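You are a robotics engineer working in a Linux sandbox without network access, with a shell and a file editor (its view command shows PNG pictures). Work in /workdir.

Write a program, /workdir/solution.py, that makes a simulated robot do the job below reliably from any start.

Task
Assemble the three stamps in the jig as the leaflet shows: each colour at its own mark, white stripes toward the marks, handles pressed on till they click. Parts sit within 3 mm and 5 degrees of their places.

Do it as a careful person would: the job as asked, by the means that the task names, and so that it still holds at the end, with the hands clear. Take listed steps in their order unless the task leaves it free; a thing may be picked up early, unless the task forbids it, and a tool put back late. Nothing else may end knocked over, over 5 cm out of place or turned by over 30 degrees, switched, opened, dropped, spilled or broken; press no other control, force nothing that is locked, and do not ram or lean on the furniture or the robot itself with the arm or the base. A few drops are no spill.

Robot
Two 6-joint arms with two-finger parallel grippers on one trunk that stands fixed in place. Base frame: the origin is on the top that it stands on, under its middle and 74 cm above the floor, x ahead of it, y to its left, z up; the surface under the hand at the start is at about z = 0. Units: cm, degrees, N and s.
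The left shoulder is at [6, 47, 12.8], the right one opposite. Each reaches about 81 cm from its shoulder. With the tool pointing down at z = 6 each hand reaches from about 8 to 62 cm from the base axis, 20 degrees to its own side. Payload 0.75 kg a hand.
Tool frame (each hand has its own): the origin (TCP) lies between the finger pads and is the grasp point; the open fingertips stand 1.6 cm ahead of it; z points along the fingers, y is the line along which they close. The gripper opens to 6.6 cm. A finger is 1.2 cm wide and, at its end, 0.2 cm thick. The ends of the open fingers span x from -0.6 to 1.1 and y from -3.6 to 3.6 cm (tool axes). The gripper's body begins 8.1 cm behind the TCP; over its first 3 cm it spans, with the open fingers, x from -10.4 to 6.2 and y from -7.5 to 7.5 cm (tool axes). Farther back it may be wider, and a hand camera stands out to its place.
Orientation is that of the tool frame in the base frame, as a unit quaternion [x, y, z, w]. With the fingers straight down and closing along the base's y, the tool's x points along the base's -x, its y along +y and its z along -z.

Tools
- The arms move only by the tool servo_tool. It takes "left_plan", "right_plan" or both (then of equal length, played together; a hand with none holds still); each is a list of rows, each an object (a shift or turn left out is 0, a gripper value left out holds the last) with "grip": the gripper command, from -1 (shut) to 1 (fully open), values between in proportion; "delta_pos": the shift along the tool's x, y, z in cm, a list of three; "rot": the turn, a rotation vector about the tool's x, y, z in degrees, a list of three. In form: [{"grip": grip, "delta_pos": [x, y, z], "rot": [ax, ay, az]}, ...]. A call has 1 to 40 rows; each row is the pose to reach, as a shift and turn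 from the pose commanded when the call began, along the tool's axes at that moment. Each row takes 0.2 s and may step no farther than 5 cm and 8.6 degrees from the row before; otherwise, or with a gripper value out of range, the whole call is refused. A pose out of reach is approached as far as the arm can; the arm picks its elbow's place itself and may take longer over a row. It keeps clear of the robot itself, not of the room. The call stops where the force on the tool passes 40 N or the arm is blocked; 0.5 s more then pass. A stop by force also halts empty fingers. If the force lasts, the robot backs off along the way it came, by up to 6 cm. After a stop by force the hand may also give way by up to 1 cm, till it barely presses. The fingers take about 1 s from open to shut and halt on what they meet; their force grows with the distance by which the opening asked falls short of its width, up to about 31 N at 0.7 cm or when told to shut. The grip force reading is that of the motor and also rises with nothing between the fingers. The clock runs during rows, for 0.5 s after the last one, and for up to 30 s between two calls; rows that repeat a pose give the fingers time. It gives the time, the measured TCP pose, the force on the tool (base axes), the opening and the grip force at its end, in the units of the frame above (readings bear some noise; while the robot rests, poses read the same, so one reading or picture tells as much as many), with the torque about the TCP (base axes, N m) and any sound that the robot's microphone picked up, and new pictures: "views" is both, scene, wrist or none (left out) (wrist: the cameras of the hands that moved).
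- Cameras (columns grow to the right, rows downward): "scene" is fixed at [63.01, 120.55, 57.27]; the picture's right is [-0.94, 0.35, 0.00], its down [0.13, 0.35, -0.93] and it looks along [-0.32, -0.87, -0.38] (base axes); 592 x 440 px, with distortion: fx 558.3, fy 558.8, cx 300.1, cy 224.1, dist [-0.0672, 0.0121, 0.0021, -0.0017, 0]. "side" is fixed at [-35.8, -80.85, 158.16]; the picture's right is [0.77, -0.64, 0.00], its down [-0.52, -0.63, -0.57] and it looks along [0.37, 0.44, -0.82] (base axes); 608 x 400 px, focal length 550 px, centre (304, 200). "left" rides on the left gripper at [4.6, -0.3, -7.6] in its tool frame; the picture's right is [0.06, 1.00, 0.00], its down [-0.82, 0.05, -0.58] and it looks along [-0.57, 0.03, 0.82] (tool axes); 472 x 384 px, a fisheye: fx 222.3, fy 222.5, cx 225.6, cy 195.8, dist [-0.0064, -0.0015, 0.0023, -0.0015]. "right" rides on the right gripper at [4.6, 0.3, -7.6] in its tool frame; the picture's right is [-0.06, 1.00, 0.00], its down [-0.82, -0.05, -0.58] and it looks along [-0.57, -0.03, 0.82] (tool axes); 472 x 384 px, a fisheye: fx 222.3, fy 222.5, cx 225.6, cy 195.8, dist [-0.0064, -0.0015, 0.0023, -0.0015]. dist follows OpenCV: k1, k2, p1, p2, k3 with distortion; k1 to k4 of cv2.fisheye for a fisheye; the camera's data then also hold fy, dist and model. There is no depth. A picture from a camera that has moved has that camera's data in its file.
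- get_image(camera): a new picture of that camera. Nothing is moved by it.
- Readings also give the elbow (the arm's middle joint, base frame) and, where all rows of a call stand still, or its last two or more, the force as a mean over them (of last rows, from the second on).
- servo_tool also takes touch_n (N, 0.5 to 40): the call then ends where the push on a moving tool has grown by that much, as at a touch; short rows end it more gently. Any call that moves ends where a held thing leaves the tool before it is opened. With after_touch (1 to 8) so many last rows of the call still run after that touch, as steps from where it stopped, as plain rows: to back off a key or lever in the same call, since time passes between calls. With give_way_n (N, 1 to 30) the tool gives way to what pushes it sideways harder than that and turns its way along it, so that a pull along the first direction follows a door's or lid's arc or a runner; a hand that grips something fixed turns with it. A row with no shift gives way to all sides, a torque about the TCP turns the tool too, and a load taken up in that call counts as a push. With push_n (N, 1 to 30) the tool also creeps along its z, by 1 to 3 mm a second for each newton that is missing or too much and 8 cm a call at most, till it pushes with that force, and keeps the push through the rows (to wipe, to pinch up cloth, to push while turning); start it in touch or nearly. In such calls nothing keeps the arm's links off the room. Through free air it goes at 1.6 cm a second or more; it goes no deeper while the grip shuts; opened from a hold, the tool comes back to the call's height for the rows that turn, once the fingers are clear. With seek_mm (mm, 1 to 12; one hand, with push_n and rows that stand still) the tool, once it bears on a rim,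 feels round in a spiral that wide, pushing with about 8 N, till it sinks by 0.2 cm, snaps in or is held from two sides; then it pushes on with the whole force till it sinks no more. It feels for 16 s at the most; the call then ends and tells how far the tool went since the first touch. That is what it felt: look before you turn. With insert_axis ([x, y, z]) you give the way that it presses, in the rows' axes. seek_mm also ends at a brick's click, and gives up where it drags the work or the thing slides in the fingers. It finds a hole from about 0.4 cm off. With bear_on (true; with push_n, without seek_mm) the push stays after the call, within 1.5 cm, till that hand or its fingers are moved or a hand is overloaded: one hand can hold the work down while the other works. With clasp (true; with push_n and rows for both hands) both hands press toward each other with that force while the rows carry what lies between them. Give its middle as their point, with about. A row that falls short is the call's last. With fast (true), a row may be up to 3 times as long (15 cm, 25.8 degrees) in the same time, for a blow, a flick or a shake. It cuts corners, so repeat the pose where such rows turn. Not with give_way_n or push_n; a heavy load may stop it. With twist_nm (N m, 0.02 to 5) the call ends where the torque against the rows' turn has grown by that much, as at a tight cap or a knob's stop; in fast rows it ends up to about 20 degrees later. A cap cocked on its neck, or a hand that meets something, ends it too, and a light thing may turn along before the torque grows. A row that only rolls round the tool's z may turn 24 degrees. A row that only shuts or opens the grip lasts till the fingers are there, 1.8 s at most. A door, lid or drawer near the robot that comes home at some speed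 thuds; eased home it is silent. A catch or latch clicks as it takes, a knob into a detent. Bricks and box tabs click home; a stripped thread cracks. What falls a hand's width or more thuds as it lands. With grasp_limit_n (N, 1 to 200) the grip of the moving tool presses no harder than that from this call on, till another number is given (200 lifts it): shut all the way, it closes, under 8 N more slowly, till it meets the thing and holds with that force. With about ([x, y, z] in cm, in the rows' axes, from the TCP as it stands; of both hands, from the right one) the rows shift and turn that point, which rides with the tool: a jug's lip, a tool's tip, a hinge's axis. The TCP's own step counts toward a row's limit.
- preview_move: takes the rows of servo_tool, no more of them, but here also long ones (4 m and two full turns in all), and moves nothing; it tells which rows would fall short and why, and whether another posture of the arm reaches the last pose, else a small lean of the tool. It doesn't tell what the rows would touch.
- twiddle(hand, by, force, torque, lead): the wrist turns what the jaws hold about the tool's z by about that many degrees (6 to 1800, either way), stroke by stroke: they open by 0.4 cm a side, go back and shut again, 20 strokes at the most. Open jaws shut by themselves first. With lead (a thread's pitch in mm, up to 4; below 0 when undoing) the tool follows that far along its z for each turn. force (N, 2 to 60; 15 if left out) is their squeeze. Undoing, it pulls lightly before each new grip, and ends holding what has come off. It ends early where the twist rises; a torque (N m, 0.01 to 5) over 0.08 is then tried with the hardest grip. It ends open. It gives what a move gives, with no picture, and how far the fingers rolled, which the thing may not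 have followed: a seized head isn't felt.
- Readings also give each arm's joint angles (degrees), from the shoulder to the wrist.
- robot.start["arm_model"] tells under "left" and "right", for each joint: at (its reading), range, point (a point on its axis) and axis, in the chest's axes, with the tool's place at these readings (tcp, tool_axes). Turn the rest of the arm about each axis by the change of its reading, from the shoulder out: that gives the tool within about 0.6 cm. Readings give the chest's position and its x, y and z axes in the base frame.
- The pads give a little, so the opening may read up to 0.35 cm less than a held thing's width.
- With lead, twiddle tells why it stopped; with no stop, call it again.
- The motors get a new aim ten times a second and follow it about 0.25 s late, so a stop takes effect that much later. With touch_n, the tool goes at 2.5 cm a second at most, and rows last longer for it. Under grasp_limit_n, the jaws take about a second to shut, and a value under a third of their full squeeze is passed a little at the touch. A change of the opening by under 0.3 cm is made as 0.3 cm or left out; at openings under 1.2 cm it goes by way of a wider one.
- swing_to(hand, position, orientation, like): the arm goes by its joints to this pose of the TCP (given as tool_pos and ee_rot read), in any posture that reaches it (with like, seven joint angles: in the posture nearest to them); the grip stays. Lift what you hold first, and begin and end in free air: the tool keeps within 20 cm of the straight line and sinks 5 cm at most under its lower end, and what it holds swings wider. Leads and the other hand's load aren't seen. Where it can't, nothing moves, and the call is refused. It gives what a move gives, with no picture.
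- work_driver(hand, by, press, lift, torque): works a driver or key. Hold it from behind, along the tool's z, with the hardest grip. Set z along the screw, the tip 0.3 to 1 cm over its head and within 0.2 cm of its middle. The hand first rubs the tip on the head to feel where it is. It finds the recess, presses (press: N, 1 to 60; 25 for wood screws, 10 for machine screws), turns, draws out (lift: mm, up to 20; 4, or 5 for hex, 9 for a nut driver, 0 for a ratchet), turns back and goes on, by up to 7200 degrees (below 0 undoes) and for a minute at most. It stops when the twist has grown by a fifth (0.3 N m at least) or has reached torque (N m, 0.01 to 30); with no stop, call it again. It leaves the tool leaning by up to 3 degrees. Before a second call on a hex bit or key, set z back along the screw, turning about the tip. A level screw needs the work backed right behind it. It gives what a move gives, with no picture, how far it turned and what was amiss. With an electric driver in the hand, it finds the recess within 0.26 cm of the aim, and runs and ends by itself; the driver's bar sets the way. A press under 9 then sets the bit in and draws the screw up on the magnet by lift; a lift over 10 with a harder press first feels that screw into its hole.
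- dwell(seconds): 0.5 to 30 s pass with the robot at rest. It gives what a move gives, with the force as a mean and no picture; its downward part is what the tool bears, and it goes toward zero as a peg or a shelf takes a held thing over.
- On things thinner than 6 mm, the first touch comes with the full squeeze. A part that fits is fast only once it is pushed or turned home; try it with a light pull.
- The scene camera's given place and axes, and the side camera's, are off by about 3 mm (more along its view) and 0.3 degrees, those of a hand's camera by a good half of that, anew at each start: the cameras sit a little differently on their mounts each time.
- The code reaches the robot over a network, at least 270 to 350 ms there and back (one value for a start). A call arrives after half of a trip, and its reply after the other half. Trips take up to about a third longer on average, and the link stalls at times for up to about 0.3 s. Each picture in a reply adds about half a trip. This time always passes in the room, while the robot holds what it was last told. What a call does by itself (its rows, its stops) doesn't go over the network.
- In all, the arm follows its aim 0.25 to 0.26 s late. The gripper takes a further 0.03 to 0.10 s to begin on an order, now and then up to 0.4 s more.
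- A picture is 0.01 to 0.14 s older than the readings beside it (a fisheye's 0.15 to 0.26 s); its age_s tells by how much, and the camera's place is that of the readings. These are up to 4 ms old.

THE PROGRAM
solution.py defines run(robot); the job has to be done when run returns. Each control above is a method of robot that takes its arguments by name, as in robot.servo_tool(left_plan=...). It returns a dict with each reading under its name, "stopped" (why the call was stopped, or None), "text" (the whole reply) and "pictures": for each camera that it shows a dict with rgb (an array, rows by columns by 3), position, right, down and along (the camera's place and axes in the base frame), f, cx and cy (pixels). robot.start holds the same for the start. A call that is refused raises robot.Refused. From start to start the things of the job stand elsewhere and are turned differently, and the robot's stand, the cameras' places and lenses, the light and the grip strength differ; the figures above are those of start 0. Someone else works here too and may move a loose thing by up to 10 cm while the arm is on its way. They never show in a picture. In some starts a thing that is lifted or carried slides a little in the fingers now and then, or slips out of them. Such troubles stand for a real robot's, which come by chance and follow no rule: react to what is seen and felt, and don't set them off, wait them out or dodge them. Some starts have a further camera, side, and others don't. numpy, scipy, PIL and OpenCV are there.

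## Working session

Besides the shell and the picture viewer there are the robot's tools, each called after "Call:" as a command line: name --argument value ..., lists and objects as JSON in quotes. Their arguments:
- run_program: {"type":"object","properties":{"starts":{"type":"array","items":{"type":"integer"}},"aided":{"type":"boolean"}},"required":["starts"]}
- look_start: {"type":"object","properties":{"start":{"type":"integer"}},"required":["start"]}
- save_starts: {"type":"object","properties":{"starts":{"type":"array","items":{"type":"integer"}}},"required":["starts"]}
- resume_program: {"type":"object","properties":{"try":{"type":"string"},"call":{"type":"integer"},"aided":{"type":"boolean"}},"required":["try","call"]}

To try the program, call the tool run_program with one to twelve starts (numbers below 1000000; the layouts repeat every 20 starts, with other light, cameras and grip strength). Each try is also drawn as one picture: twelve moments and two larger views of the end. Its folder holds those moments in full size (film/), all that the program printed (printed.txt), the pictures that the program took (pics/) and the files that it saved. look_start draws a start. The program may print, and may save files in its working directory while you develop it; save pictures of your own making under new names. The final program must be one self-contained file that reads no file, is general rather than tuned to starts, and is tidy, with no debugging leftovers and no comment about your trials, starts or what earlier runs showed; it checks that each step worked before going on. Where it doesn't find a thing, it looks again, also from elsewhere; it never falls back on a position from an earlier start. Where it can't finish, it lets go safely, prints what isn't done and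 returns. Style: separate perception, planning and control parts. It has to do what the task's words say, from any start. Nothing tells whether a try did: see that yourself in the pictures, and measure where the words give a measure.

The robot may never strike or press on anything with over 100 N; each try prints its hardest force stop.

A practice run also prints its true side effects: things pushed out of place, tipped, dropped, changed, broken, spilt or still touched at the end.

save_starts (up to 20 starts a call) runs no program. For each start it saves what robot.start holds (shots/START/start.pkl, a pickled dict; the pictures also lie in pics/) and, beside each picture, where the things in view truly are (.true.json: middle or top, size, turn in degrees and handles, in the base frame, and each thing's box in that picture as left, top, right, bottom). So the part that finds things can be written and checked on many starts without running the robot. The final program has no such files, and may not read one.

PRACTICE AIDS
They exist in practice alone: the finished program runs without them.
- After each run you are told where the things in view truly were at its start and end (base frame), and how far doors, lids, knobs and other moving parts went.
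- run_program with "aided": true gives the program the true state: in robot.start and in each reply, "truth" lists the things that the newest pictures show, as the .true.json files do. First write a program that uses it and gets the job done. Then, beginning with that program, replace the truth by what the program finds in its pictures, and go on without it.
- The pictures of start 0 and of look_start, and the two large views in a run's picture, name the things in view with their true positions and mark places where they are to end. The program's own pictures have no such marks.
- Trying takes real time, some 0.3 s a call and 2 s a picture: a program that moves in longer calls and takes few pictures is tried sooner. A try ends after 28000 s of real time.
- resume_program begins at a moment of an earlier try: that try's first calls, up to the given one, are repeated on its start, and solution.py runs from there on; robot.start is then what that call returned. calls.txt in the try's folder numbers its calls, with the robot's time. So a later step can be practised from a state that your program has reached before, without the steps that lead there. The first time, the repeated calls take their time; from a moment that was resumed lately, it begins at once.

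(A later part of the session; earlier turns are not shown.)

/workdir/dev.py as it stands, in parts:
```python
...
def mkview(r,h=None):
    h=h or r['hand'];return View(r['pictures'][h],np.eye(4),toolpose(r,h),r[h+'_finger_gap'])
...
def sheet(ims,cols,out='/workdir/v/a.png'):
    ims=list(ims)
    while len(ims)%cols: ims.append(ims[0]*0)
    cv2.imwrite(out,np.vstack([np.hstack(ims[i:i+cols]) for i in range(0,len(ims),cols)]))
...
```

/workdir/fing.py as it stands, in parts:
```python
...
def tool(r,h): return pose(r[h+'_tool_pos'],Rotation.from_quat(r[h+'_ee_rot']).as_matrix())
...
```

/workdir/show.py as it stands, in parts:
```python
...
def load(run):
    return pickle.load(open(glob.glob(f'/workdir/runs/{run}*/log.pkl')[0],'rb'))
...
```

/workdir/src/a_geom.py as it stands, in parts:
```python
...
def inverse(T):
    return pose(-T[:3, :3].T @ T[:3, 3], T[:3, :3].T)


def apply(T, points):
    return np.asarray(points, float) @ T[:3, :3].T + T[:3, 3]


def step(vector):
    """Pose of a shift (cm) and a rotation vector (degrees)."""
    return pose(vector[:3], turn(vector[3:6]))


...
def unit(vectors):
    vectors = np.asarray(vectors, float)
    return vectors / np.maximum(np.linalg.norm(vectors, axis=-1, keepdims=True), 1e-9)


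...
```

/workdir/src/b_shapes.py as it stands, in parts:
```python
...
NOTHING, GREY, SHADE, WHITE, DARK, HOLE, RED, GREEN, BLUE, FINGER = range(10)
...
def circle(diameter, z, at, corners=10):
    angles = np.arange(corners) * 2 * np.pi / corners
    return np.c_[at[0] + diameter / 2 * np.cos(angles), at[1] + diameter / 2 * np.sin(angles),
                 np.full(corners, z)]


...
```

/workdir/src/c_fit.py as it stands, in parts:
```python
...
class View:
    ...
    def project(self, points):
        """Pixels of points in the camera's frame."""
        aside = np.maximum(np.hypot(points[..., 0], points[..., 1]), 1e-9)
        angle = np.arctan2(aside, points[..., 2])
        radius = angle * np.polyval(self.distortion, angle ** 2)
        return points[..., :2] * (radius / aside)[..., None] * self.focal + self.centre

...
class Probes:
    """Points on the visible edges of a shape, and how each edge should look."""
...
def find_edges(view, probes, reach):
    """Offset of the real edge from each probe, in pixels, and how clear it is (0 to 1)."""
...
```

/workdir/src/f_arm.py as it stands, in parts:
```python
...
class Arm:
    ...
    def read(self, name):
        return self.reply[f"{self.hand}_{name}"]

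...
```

View /workdir/v/a.png

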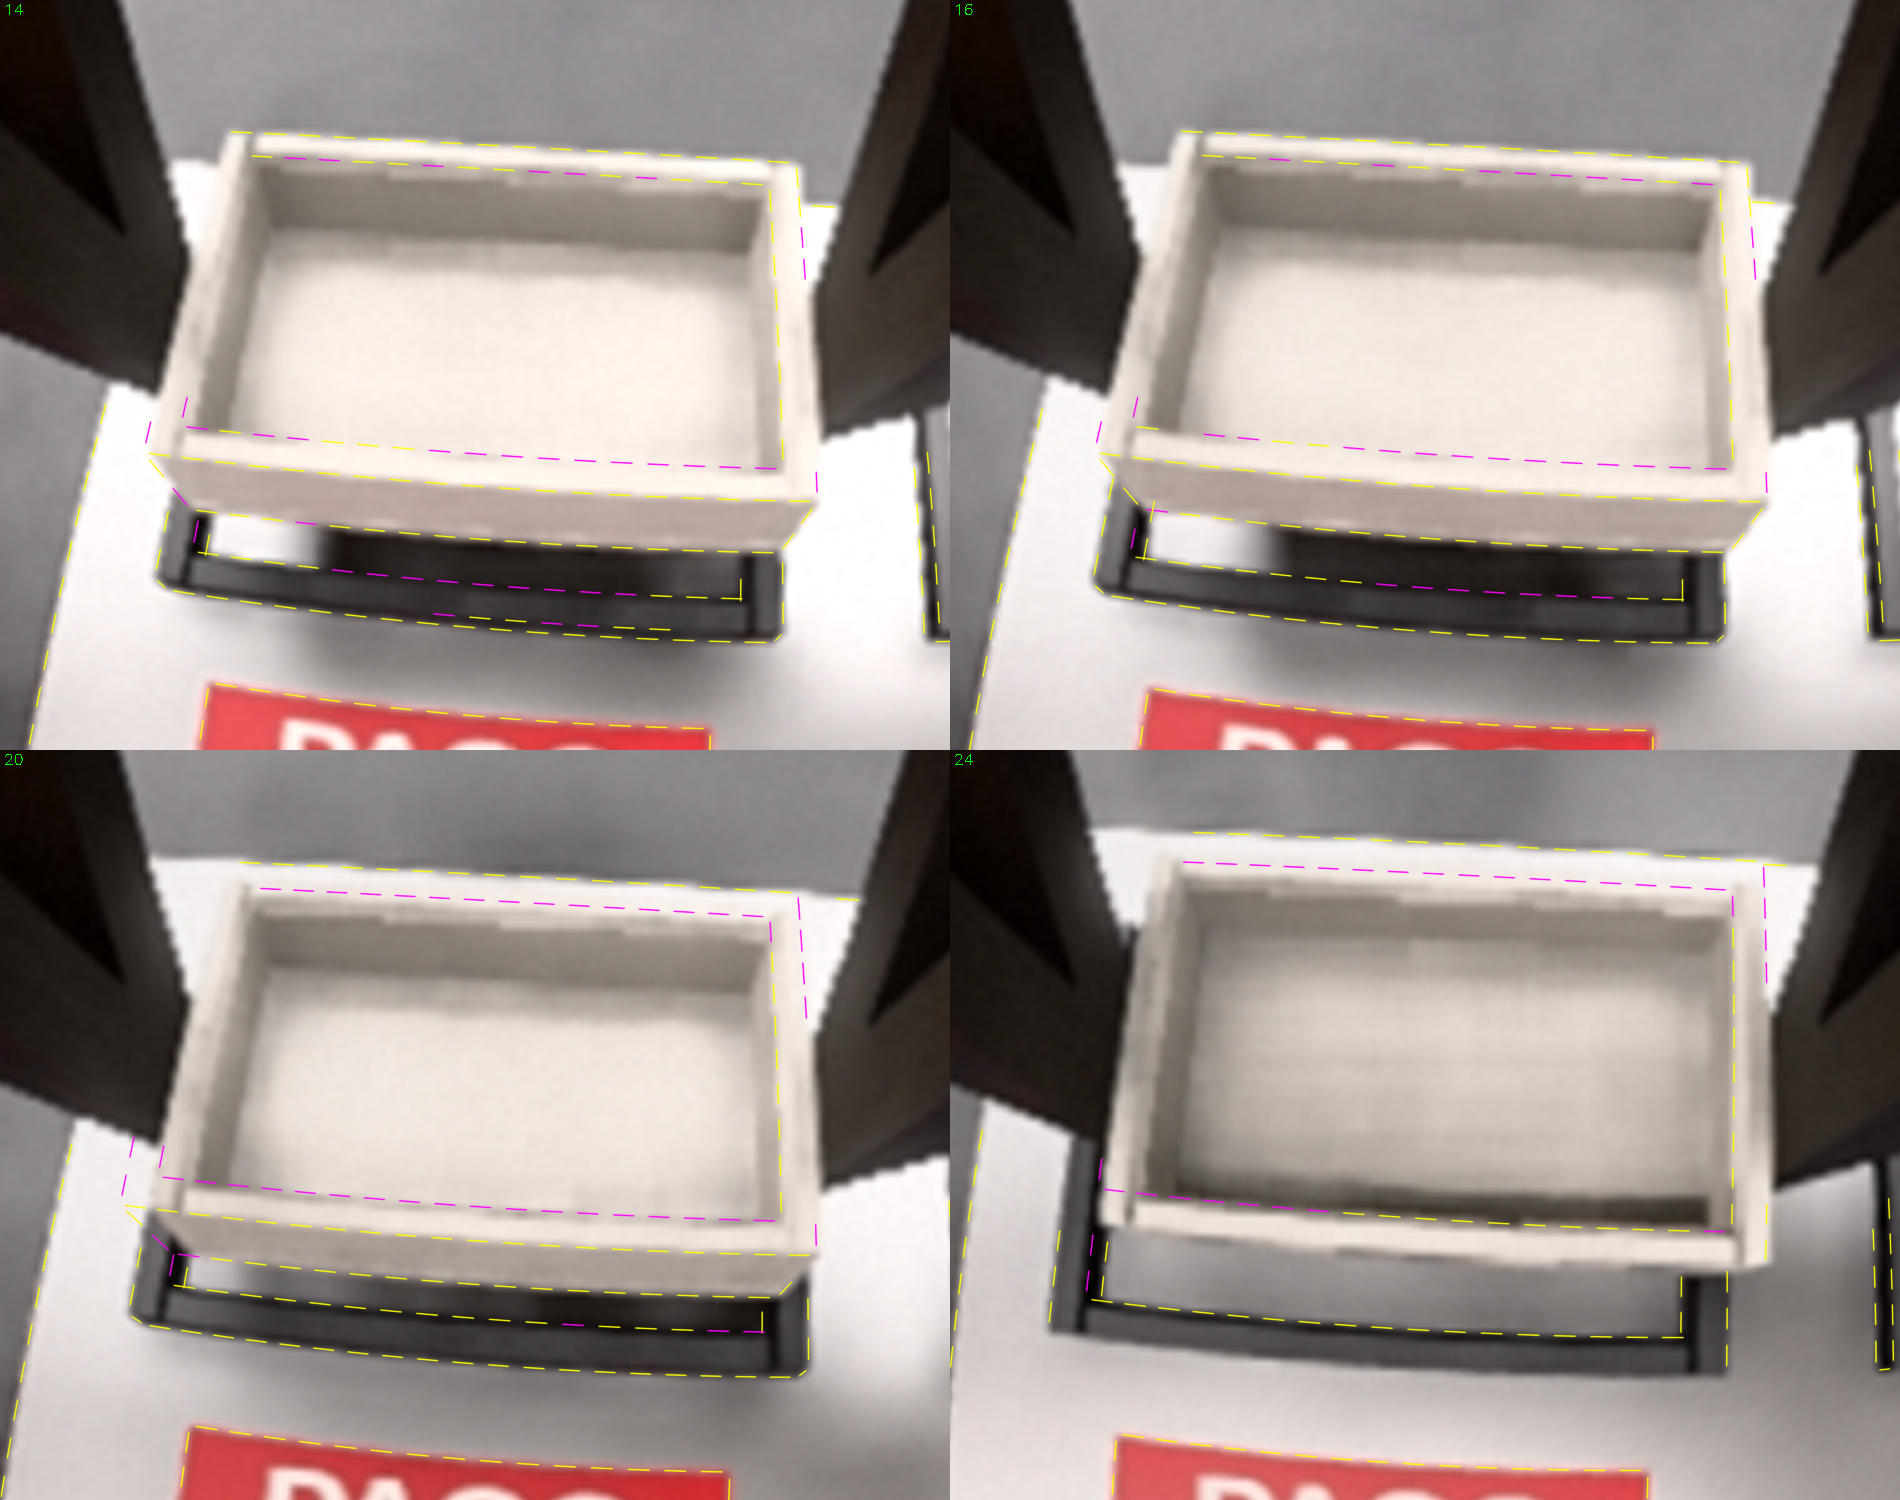

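```bash
cd /workdir && cat fing.py | head -40; ls shots; cat > /tmp/f.py <<'E'
exec(open('/workdir/dev.py').read())
ims=[];acc=[]
for s in range(20):
    f=f'/workdir/shots/{s}/start.pkl'
    if not os.path.exists(f): continue
    r=pickle.load(open(f,'rb'))
    for h in('left','right'):
        v=mkview(r,h)
        if len(ims)<12 and s%3==0:
            im=cv2.resize(v.image.astype(np.uint8)[:,:,::-1],None,fx=2,fy=2,interpolation=cv2.INTER_CUBIC)[::-1,::-1]
            ims.append(im[300:560,200:800].copy())
        if s<5: print(s,h,v.focal,v.centre,np.round(inverse(v.tool)@v.pose,3)[:3,3],v.gap)
sheet(ims,3)
E
python /tmp/f.py
```

```text
exec(open('/workdir/vis0.py').read())
def tool(r,h): return pose(r[h+'_tool_pos'],Rotation.from_quat(r[h+'_ee_rot']).as_matrix())
L=pickle.load(open('runs/005_start4/log.pkl','rb'))
for h,idx in (('left',(6,7,8,9,11)),('right',(28,29,30,31,33))):
    M=inverse(tool(L[idx[0]],h))@View(L[idx[0]]['pictures'][h]).pose
    print(h,M[:3,3])
    for phi in (19,20,20.5,21,21.5,22,23,24,26,28,30,32,35,40,45,50,60):
        rows=[]
        for i in idx:
            v=View(L[i]['pictures'][h]);g=L[i][h+'_finger_gap']
            u=np.arange(-1.6,1.6,0.002)
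            d=np.c_[-np.sin(np.radians(phi))+0*u,u,np.cos(np.radians(phi))+0*u]
            p=v.sample(v.project(d@M[:3,:3])[None])[0].max(1)<75
            c=np.argmin(abs(u+M[1,3]/10))
            r=[]
            for sg in (1,-1):
                q=p[c::sg];uu=u[c::sg]
                a=np.argmax(q) if q.any() else None
                if a is None: r+=[np.nan]*2;continue
                b=a+np.argmax(~q[a:])
                r+=[uu[a],uu[b]]
            rows.append([g]+r)
        rows=np.array(rows);o=''
        for k,sg in ((1,1),(3,-1),(2,1),(4,-1)):
            if np.isnan(rows[:,k]).any(): o+='   ---   |';continue
            a,b=np.polyfit(rows[:,0]/2,rows[:,k]*sg,1);rho=1/a
            o+=' x%.2f y%.2f z%.2f |'%(M[0,3]-rho*np.sin(np.radians(phi)),b*rho+sg*M[1,3],M[2,3]+rho*np.cos(np.radians(phi)))
        print(phi,o)
0
1
10
11
12
13
14
15
16
17
18
19
2
3
4
5
6
7
8
9
0 left [222.3 222.5] [225.6 195.8] [ 4.63 -0.35 -7.62] 6.59
0 right [222.3 222.5] [225.6 195.8] [ 4.63  0.34 -7.58] 6.59
1 left [222.3 222.5] [225.6 195.8] [ 4.74 -0.17 -7.61] 6.6
1 right [222.3 222.5] [225.6 195.8] [ 4.6   0.18 -7.53] 6.6
2 left [222.3 222.5] [225.6 195.8] [ 4.56 -0.22 -7.61] 6.6
2 right [222.3 222.5] [225.6 195.8] [ 4.71  0.28 -7.56] 6.6
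3 left [222.3 222.5] [225.6 195.8] [ 4.6  -0.38 -7.63] 6.6
3 right [222.3 222.5] [225.6 195.8] [ 4.66  0.36 -7.55] 6.6
4 left [222.3 222.5] [225.6 195.8] [ 4.62 -0.38 -7.63] 6.6
4 right [222.3 222.5] [225.6 195.8] [ 4.61  0.36 -7.55] 6.6
```

View /workdir/v/a.png

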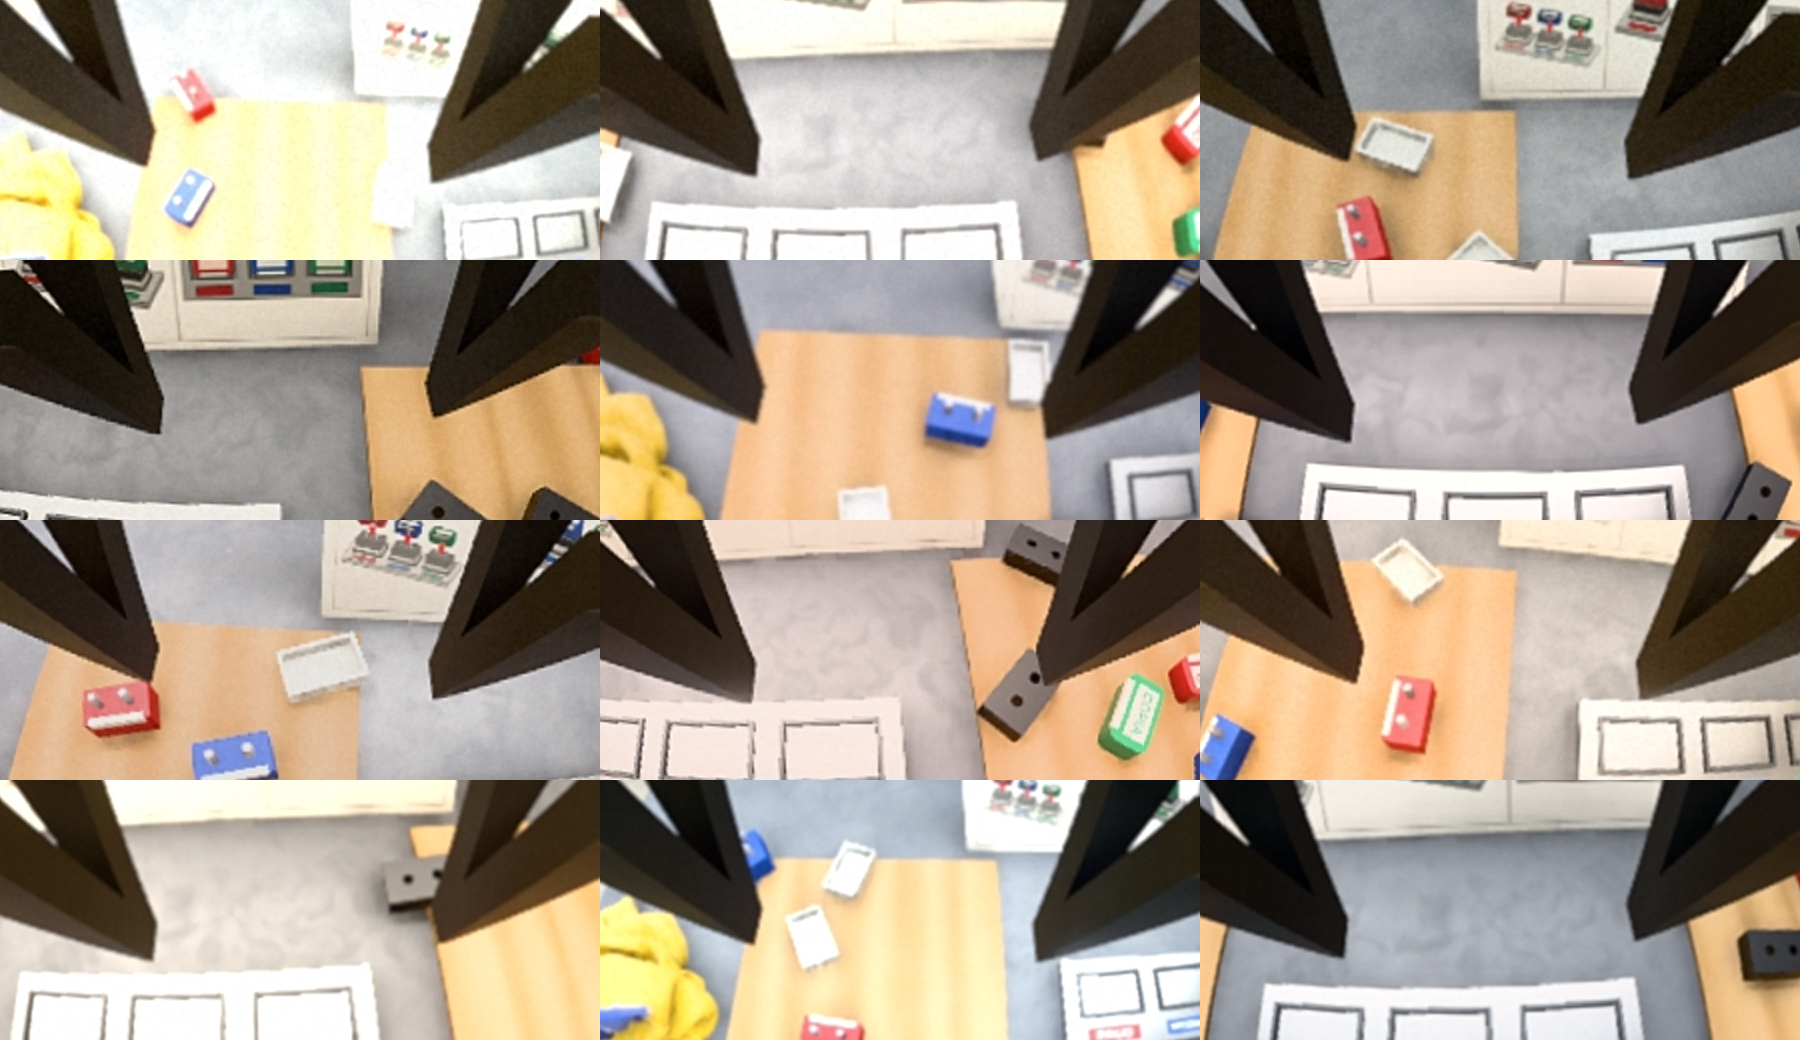

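```bash
cd /workdir && cat > cal_fing.py <<'E'
exec(open('/workdir/dev.py').read())
from scipy.optimize import least_squares
V=[]
for s in range(20):
    r=pickle.load(open(f'/workdir/shots/{s}/start.pkl','rb'))
    V+=[mkview(r,h) for h in('left','right')]
def lines(p,gap):
    ztip,xf,xn,inner,xfb,innerb,xnb,outb,outt=p;E=[]
    for s in(-1,1):
        y=lambda o:s*(gap/2+o)
        E+=[((xf,y(inner),ztip),(xfb,y(innerb),-1.0)),((xf,y(inner),ztip),(xn,y(inner),ztip)),((xn,y(outt),ztip),(xnb,y(outb),-1.0))]
    return np.array(E)
p=np.array([1.6,-.6,.6,0,-1.25,0,1.25,1.3,0.1]);M=np.zeros((len(V),6))
sh=np.linspace(.12,.88,10)
def pts(p,v,m):
    E=lines(p,v.gap);P=E[:,0,None]+sh[:,None]*(E[:,1]-E[:,0])[:,None]
    T=inverse(v.pose)@v.tool@step(m);px=v.project(apply(T,P));al=unit(np.gradient(px,axis=1))
    ac=al[...,::-1]*(1,-1);mid=v.project(apply(T,[[0,-v.gap/2-.4,0.3]]*3+[[0,v.gap/2+.4,0.3]]*3))
    ac*=np.sign(((px-mid[:,None])*ac).sum(-1))[...,None]
    return px.reshape(-1,2),ac.reshape(-1,2)
for reach in(12,8,5,3,3):
    D=[]
    for v,m in zip(V,M):
        px,ac=pts(p,v,m);n=len(px)
        f,c=find_edges(v,Probes(None,px,ac,np.full(n,DARK),np.ones(n),np.full(n,3.),None),reach)
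        D.append((px+f[:,None]*ac,ac,c))
    def res1(m,p,v,d): return np.r_[((pts(p,v,m)[0]-d[0])*d[1]).sum(1)*d[2],m/[.15,.15,.15,.2,.2,.2]*.5]
    for it in range(3):
        M=np.array([least_squares(res1,m,args=(p,v,d),loss='cauchy',f_scale=reach/5).x for m,v,d in zip(M,V,D)])
        M-=M.mean(0)
        p=least_squares(lambda q:np.r_[np.concatenate([res1(m,q,v,d) for m,v,d in zip(M,V,D)]),(q[[3,5,8,6]]-[0,0,.1,-q[4]])*100],p,loss='cauchy',f_scale=reach/5).x
    R=np.array([res1(m,p,v,d)[:60] for m,v,d in zip(M,V,D)])
    print(reach,np.round(p,3),'std',M.std(0),'med',np.median(abs(R)))
print(np.median(R,0).reshape(6,10));print(M[:12])
E
python cal_fing.py
```

```text
12 [ 1.54 -0.08  0.92 -0.   -1.29  0.36  1.29  1.79  0.1 ] std [0.16 0.13 0.18 0.08 0.04 0.12] med 0.749368211334394
8 [ 1.66 -0.12  0.88  0.   -1.24  0.34  1.24  1.94  0.1 ] std [0.15 0.13 0.19 0.07 0.04 0.1 ] med 0.8216995234500294
5 [ 1.66 -0.12  0.88 -0.   -1.28  0.36  1.28  1.78  0.1 ] std [0.15 0.13 0.19 0.08 0.04 0.1 ] med 0.8157723029631978
3 [ 1.56 -0.07  0.91 -0.07 -1.24  0.31  1.24  1.94  0.1 ] std [0.15 0.13 0.18 0.07 0.04 0.1 ] med 0.37921692867894835
3 [ 1.32  0.05  0.99 -0.15 -1.21  0.3   1.21  2.04  0.1 ] std [0.15 0.13 0.18 0.11 0.05 0.09] med 0.3936296461755616
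[[ 1.46  1.44  1.43  1.47  1.51  1.55  1.53  1.5   1.56  1.61]
 [ 1.5   1.49  1.53  1.51  1.53  1.55  1.53  1.56  1.58  1.56]
 [-0.27 -0.33 -0.34 -0.36 -0.36 -0.32 -0.3  -0.29 -0.28 -0.33]
 [-0.23 -0.26 -0.3  -0.26 -0.3  -0.3  -0.29 -0.34 -0.31 -0.29]
 [-0.28 -0.25 -0.26 -0.29 -0.3  -0.3  -0.25 -0.26 -0.24 -0.23]
 [ 0.32  0.33  0.31  0.32  0.3   0.33  0.33  0.33  0.33  0.34]]
[[ 0.03  0.    0.02  0.1  -0.04 -0.12]
 [-0.15 -0.01  0.12 -0.08  0.02  0.15]
 [ 0.32  0.21 -0.26  0.05 -0.07  0.1 ]
 [-0.1  -0.15 -0.12 -0.3   0.03  0.11]
 [-0.11  0.1   0.09  0.07  0.06 -0.  ]
 [ 0.09  0.    0.09 -0.09 -0.03  0.05]
 [-0.14  0.02  0.15  0.02  0.    0.15]
 [-0.29 -0.    0.43 -0.03  0.08 -0.06]
 [-0.13 -0.02  0.09  0.06  0.03 -0.07]
 [ 0.1   0.21 -0.12 -0.13 -0.03 -0.02]
 [ 0.18 -0.11 -0.27  0.11 -0.07 -0.01]
 [-0.2   0.14  0.41 -0.13  0.07  0.09]]
```

```bash
cd /workdir && sed -i 's/        M-=M.mean(0)/        M[:,[0,2,4]]-=M[:,[0,2,4]].mean(0)/; s/(q\[\[3,5,8,6\]\]-\[0,0,.1,-q\[4\]\])\*100/(q[[3,8,7]]-[0,.1,1.6])*1000/' cal_fing.py && cat >> cal_fing.py <<'E'
print('mean L',M[0::2].mean(0),'R',M[1::2].mean(0))
ims=[]
for i in(0,1,2,7):
    v=V[i];im=cv2.resize(v.image.astype(np.uint8)[:,:,::-1],None,fx=4,fy=4,interpolation=cv2.INTER_CUBIC)
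    im=(255*(im/255.)**.6).astype(np.uint8)
    for q in pts(p,v,M[i])[0]: cv2.circle(im,tuple(np.round((q+.5)*4-.5).astype(int)),1,(0,0,255),-1)
    ims.append(im[::-1,::-1][560:1100,440:1540].copy())
sheet(ims,2)
E
python cal_fing.py
```

```text
12 [ 1.56 -0.08  0.91 -0.   -0.99  0.23  1.34  1.6   0.1 ] std [0.16 0.13 0.18 0.07 0.04 0.12] med 0.1486896179728453
8 [ 1.66 -0.12  0.89  0.   -0.98  0.21  1.32  1.6   0.1 ] std [0.15 0.13 0.18 0.06 0.03 0.1 ] med 0.07865361876302207
5 [ 1.66 -0.12  0.89 -0.   -0.97  0.2   1.32  1.6   0.1 ] std [0.15 0.13 0.18 0.06 0.03 0.1 ] med 0.07763156711001205
3 [ 1.66 -0.12  0.89  0.   -0.97  0.21  1.32  1.6   0.1 ] std [0.15 0.13 0.19 0.05 0.03 0.11] med 0.07673379365650815
3 [ 1.66 -0.12  0.89  0.   -0.97  0.21  1.32  1.6   0.1 ] std [0.15 0.13 0.19 0.05 0.03 0.11] med 0.07717179968359766
[[-0.01 -0.02 -0.02 -0.04  0.01 -0.   -0.01 -0.07  0.   -0.01]
 [ 0.01 -0.01  0.03 -0.   -0.02  0.01 -0.01  0.02  0.04  0.01]
 [ 0.   -0.03 -0.06 -0.03 -0.01 -0.02 -0.01  0.01  0.03 -0.01]
 [ 0.03 -0.02 -0.    0.02  0.03  0.03  0.02  0.05  0.02  0.03]
 [-0.04 -0.01 -0.   -0.04 -0.05 -0.06 -0.01 -0.01 -0.    0.02]
 [ 0.11  0.03  0.06 -0.01  0.02  0.01  0.02  0.02  0.02 -0.02]]
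[[ 0.03 -0.03  0.02  0.   -0.03 -0.04]
 [-0.15 -0.06  0.12  0.   -0.02  0.13]
 [ 0.32  0.17 -0.27 -0.03 -0.02  0.2 ]
 [-0.09 -0.2  -0.13 -0.14  0.01  0.14]
 [-0.11  0.06  0.09 -0.02  0.04  0.07]
 [ 0.09 -0.05  0.09  0.   -0.01  0.06]
 [-0.15 -0.02  0.15 -0.06  0.01  0.23]
 [-0.29 -0.06  0.45  0.06  0.03 -0.09]
 [-0.13 -0.06  0.1  -0.02  0.02  0.  ]
 [ 0.1   0.16 -0.13 -0.07 -0.01  0.02]
 [ 0.18 -0.15 -0.27  0.05 -0.01  0.04]
 [-0.21  0.09  0.42 -0.07  0.02  0.09]]
mean L [ 0.01 -0.03 -0.02  0.02 -0.01  0.08] R [-0.01 -0.06  0.02  0.01  0.01 -0.  ]
```

View /workdir/v/a.png

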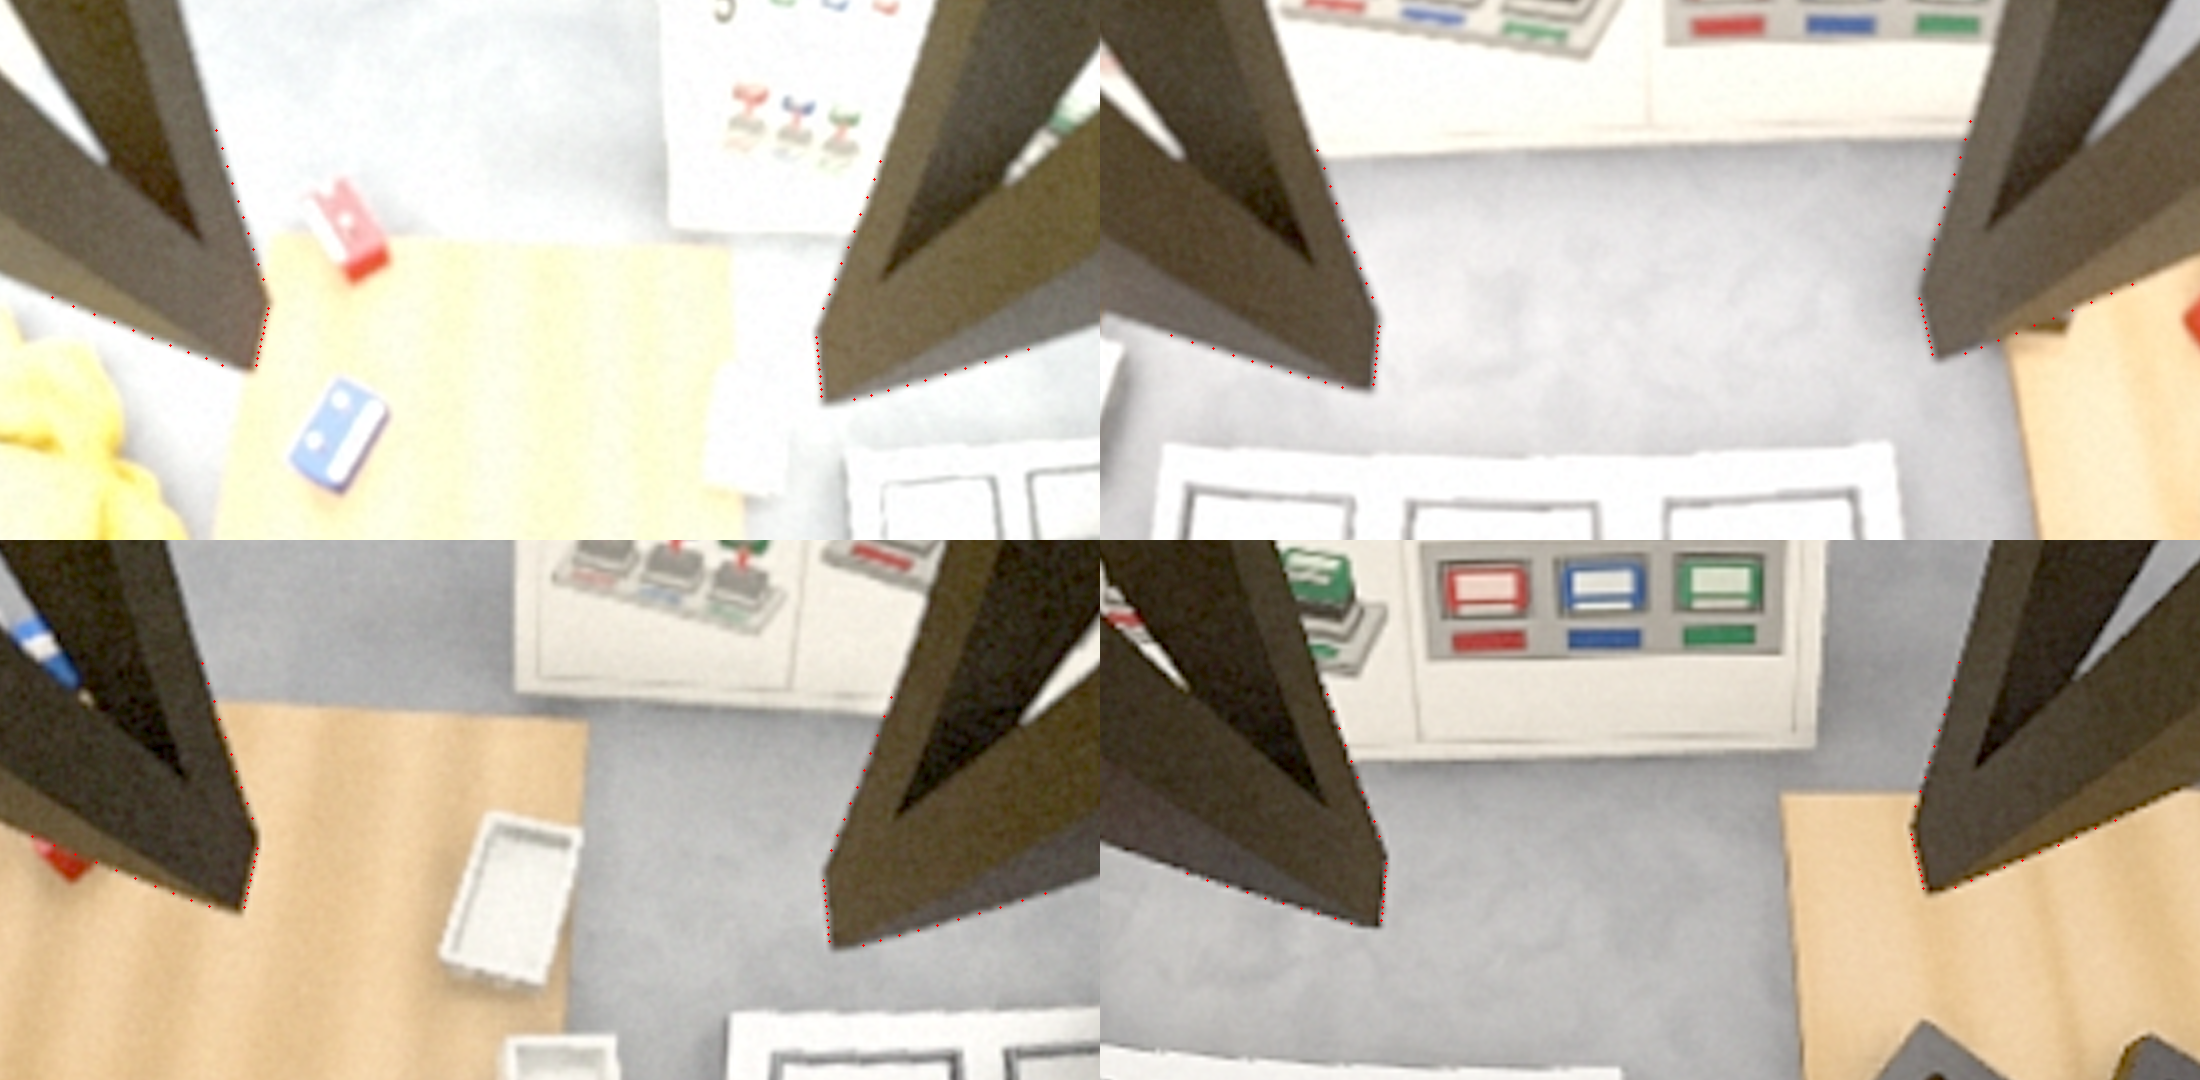

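```bash
cd /workdir && sed -i 's/(q\[\[3,8,7\]\]-\[0,.1,1.6\])\*1000/(q[[3,8,7,5]]-[0,.2,1.4,0])*1000/' cal_fing.py && python cal_fing.py | sed -n 5,11p; cat exp1.py an5.py; python an5.py
```

```text
3 [ 1.66 -0.12  0.86 -0.   -0.57  0.    1.38  1.4   0.2 ] std [0.15 0.12 0.18 0.16 0.03 0.1 ] med 0.07886055082441303
[[ 0.03  0.01 -0.02 -0.05 -0.04 -0.01 -0.01 -0.   -0.05 -0.07]
 [ 0.   -0.    0.04  0.01 -0.02  0.    0.01  0.01  0.06  0.04]
 [ 0.   -0.05 -0.04 -0.03 -0.03 -0.03 -0.02 -0.   -0.01  0.01]
 [ 0.01  0.01  0.01 -0.02  0.03  0.03  0.04  0.04  0.08  0.09]
 [-0.01 -0.03 -0.01 -0.04 -0.06 -0.04  0.    0.   -0.01  0.02]
 [ 0.1   0.04  0.02 -0.    0.04 -0.    0.03 -0.02  0.03 -0.01]]
def run(robot):
    import pickle
    job=Job(robot);out=[];rng=np.random.default_rng(0)
    for a in job.arms: a.swing_to(a.home)
    a=job.arms[0]
    for place in ((34.8,5.2,9),(34.8,14,9)):
      G=pose(place,DOWN);a.travel(G,10);q=a.joints_for(G);qb=a.joints_for(raised(G,2.5))-a.STROKE-q
      W=np.array([0,0,0,-1.3,0,-1.2]);W[4]=np.sign(qb[4])*1.3
      for name,back,n in (('all1',qb,1),('all2',qb,2),('all4',qb,4),('all10',qb,10),('big2',2*qb,2),('big5',2*qb,5),('w1',W,1),('w3',W,3),('W1',2*W,1),('W3',2*W,3)):
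        if place[1]>10 and name not in('all1','all4','big2','w1','W1'): continue
        for k in range(9):
            d=rng.normal(0,.12,6)*(k>=4)*(back!=0);aim=q+d
            P=lambda s:a.chain.forward(aim+back*s)[0]
            a.send([P(.5),P(1),P(1),P(1)]+[P(1-(i+1)/n) for i in range(n)]+[P(0)]*2)
            out.append((place,name,k,difference(P(0),a.reading),aim-a.joints_for(a.reading)))
    pickle.dump(out,open('exp.pkl','wb'))
import pickle,glob,numpy as np,sys
np.set_printoptions(precision=2,suppress=True,linewidth=200)
o=pickle.load(open(sorted(glob.glob('runs/*/exp.pkl'))[-1],'rb'))
for i in range(0,len(o),9):
    d=np.array([x[3] for x in o[i:i+9]]);l=np.array([x[4] for x in o[i:i+9]])
    print(o[i][0][1],'%6s'%o[i][1],'same',d[1:4,[0,1,2,5]].std(0,ddof=1),'varied',d[1:,[0,1,2,5]].std(0,ddof=1),'lead',l[1:].mean(0),'sd',l[1:].std(0,ddof=1))
5.2   all1 same [0.09 0.06 0.07 0.07] varied [0.06 0.07 0.11 0.14] lead [ 0.   -0.5  -0.04  0.14 -0.22  0.15] sd [0.11 0.06 0.17 0.16 0.1  0.21]
5.2   all2 same [0.01 0.04 0.05 0.07] varied [0.04 0.03 0.13 0.07] lead [ 0.04 -0.65 -0.05  0.29 -0.27  0.14] sd [0.03 0.13 0.08 0.06 0.11 0.05]
5.2   all4 same [0.07 0.02 0.05 0.26] varied [0.09 0.04 0.2  0.15] lead [ 0.1  -0.67 -0.02  0.11 -0.26  0.1 ] sd [0.1  0.1  0.26 0.11 0.21 0.17]
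5.2  all10 same [0.02 0.03 0.05 0.07] varied [0.03 0.03 0.11 0.09] lead [ 0.07 -0.61  0.01  0.24 -0.32  0.16] sd [0.04 0.09 0.11 0.06 0.11 0.11]
5.2   big2 same [0.08 0.12 0.1  0.11] varied [0.07 0.08 0.06 0.11] lead [-0.04 -0.4  -0.01  0.19 -0.27  0.1 ] sd [0.12 0.15 0.27 0.13 0.23 0.21]
5.2   big5 same [0.02 0.03 0.02 0.18] varied [0.06 0.06 0.03 0.15] lead [ 0.06 -0.29 -0.18  0.14 -0.13 -0.01] sd [0.09 0.11 0.23 0.09 0.17 0.16]
5.2     w1 same [0.07 0.05 0.07 0.07] varied [0.04 0.04 0.08 0.1 ] lead [ 0.   -0.53 -0.44  0.14 -0.23  0.04] sd [0.02 0.06 0.08 0.13 0.15 0.09]
5.2     w3 same [0.02 0.02 0.02 0.07] varied [0.04 0.09 0.03 0.1 ] lead [-0.03 -0.7  -0.51  0.17 -0.26  0.05] sd [0.03 0.05 0.08 0.12 0.28 0.09]
5.2     W1 same [0.03 0.06 0.01 0.07] varied [0.05 0.06 0.03 0.1 ] lead [-0.01 -0.82 -0.4   0.13 -0.26  0.17] sd [0.02 0.04 0.08 0.12 0.25 0.12]
5.2     W3 same [0.03 0.03 0.01 0.11] varied [0.04 0.07 0.02 0.12] lead [-0.03 -0.86 -0.5   0.15 -0.24  0.06] sd [0.03 0.04 0.1  0.15 0.28 0.15]
14   all1 same [0.1  0.03 0.02 0.07] varied [0.08 0.06 0.04 0.13] lead [ 0.04 -0.29 -0.08  0.12 -0.19  0.15] sd [0.13 0.13 0.18 0.17 0.12 0.15]
14   all4 same [0.06 0.02 0.06 0.  ] varied [0.05 0.02 0.07 0.12] lead [ 0.05 -0.24 -0.18  0.16 -0.13 -0.01] sd [0.05 0.06 0.16 0.1  0.15 0.15]
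14   big2 same [0.02 0.03 0.02 0.11] varied [0.06 0.03 0.04 0.13] lead [ 0.04 -0.22 -0.12  0.21 -0.26  0.12] sd [0.12 0.15 0.2  0.15 0.18 0.11]
14     w1 same [0.04 0.03 0.05 0.13] varied [0.03 0.03 0.06 0.12] lead [-0.05 -0.41 -0.46  0.15 -0.12  0.08] sd [0.02 0.07 0.06 0.06 0.14 0.13]
14     W1 same [0.03 0.08 0.   0.  ] varied [0.04 0.05 0.02 0.15] lead [-0.05 -0.53 -0.48  0.19 -0.24  0.12] sd [0.02 0.06 0.07 0.11 0.15 0.17]
```

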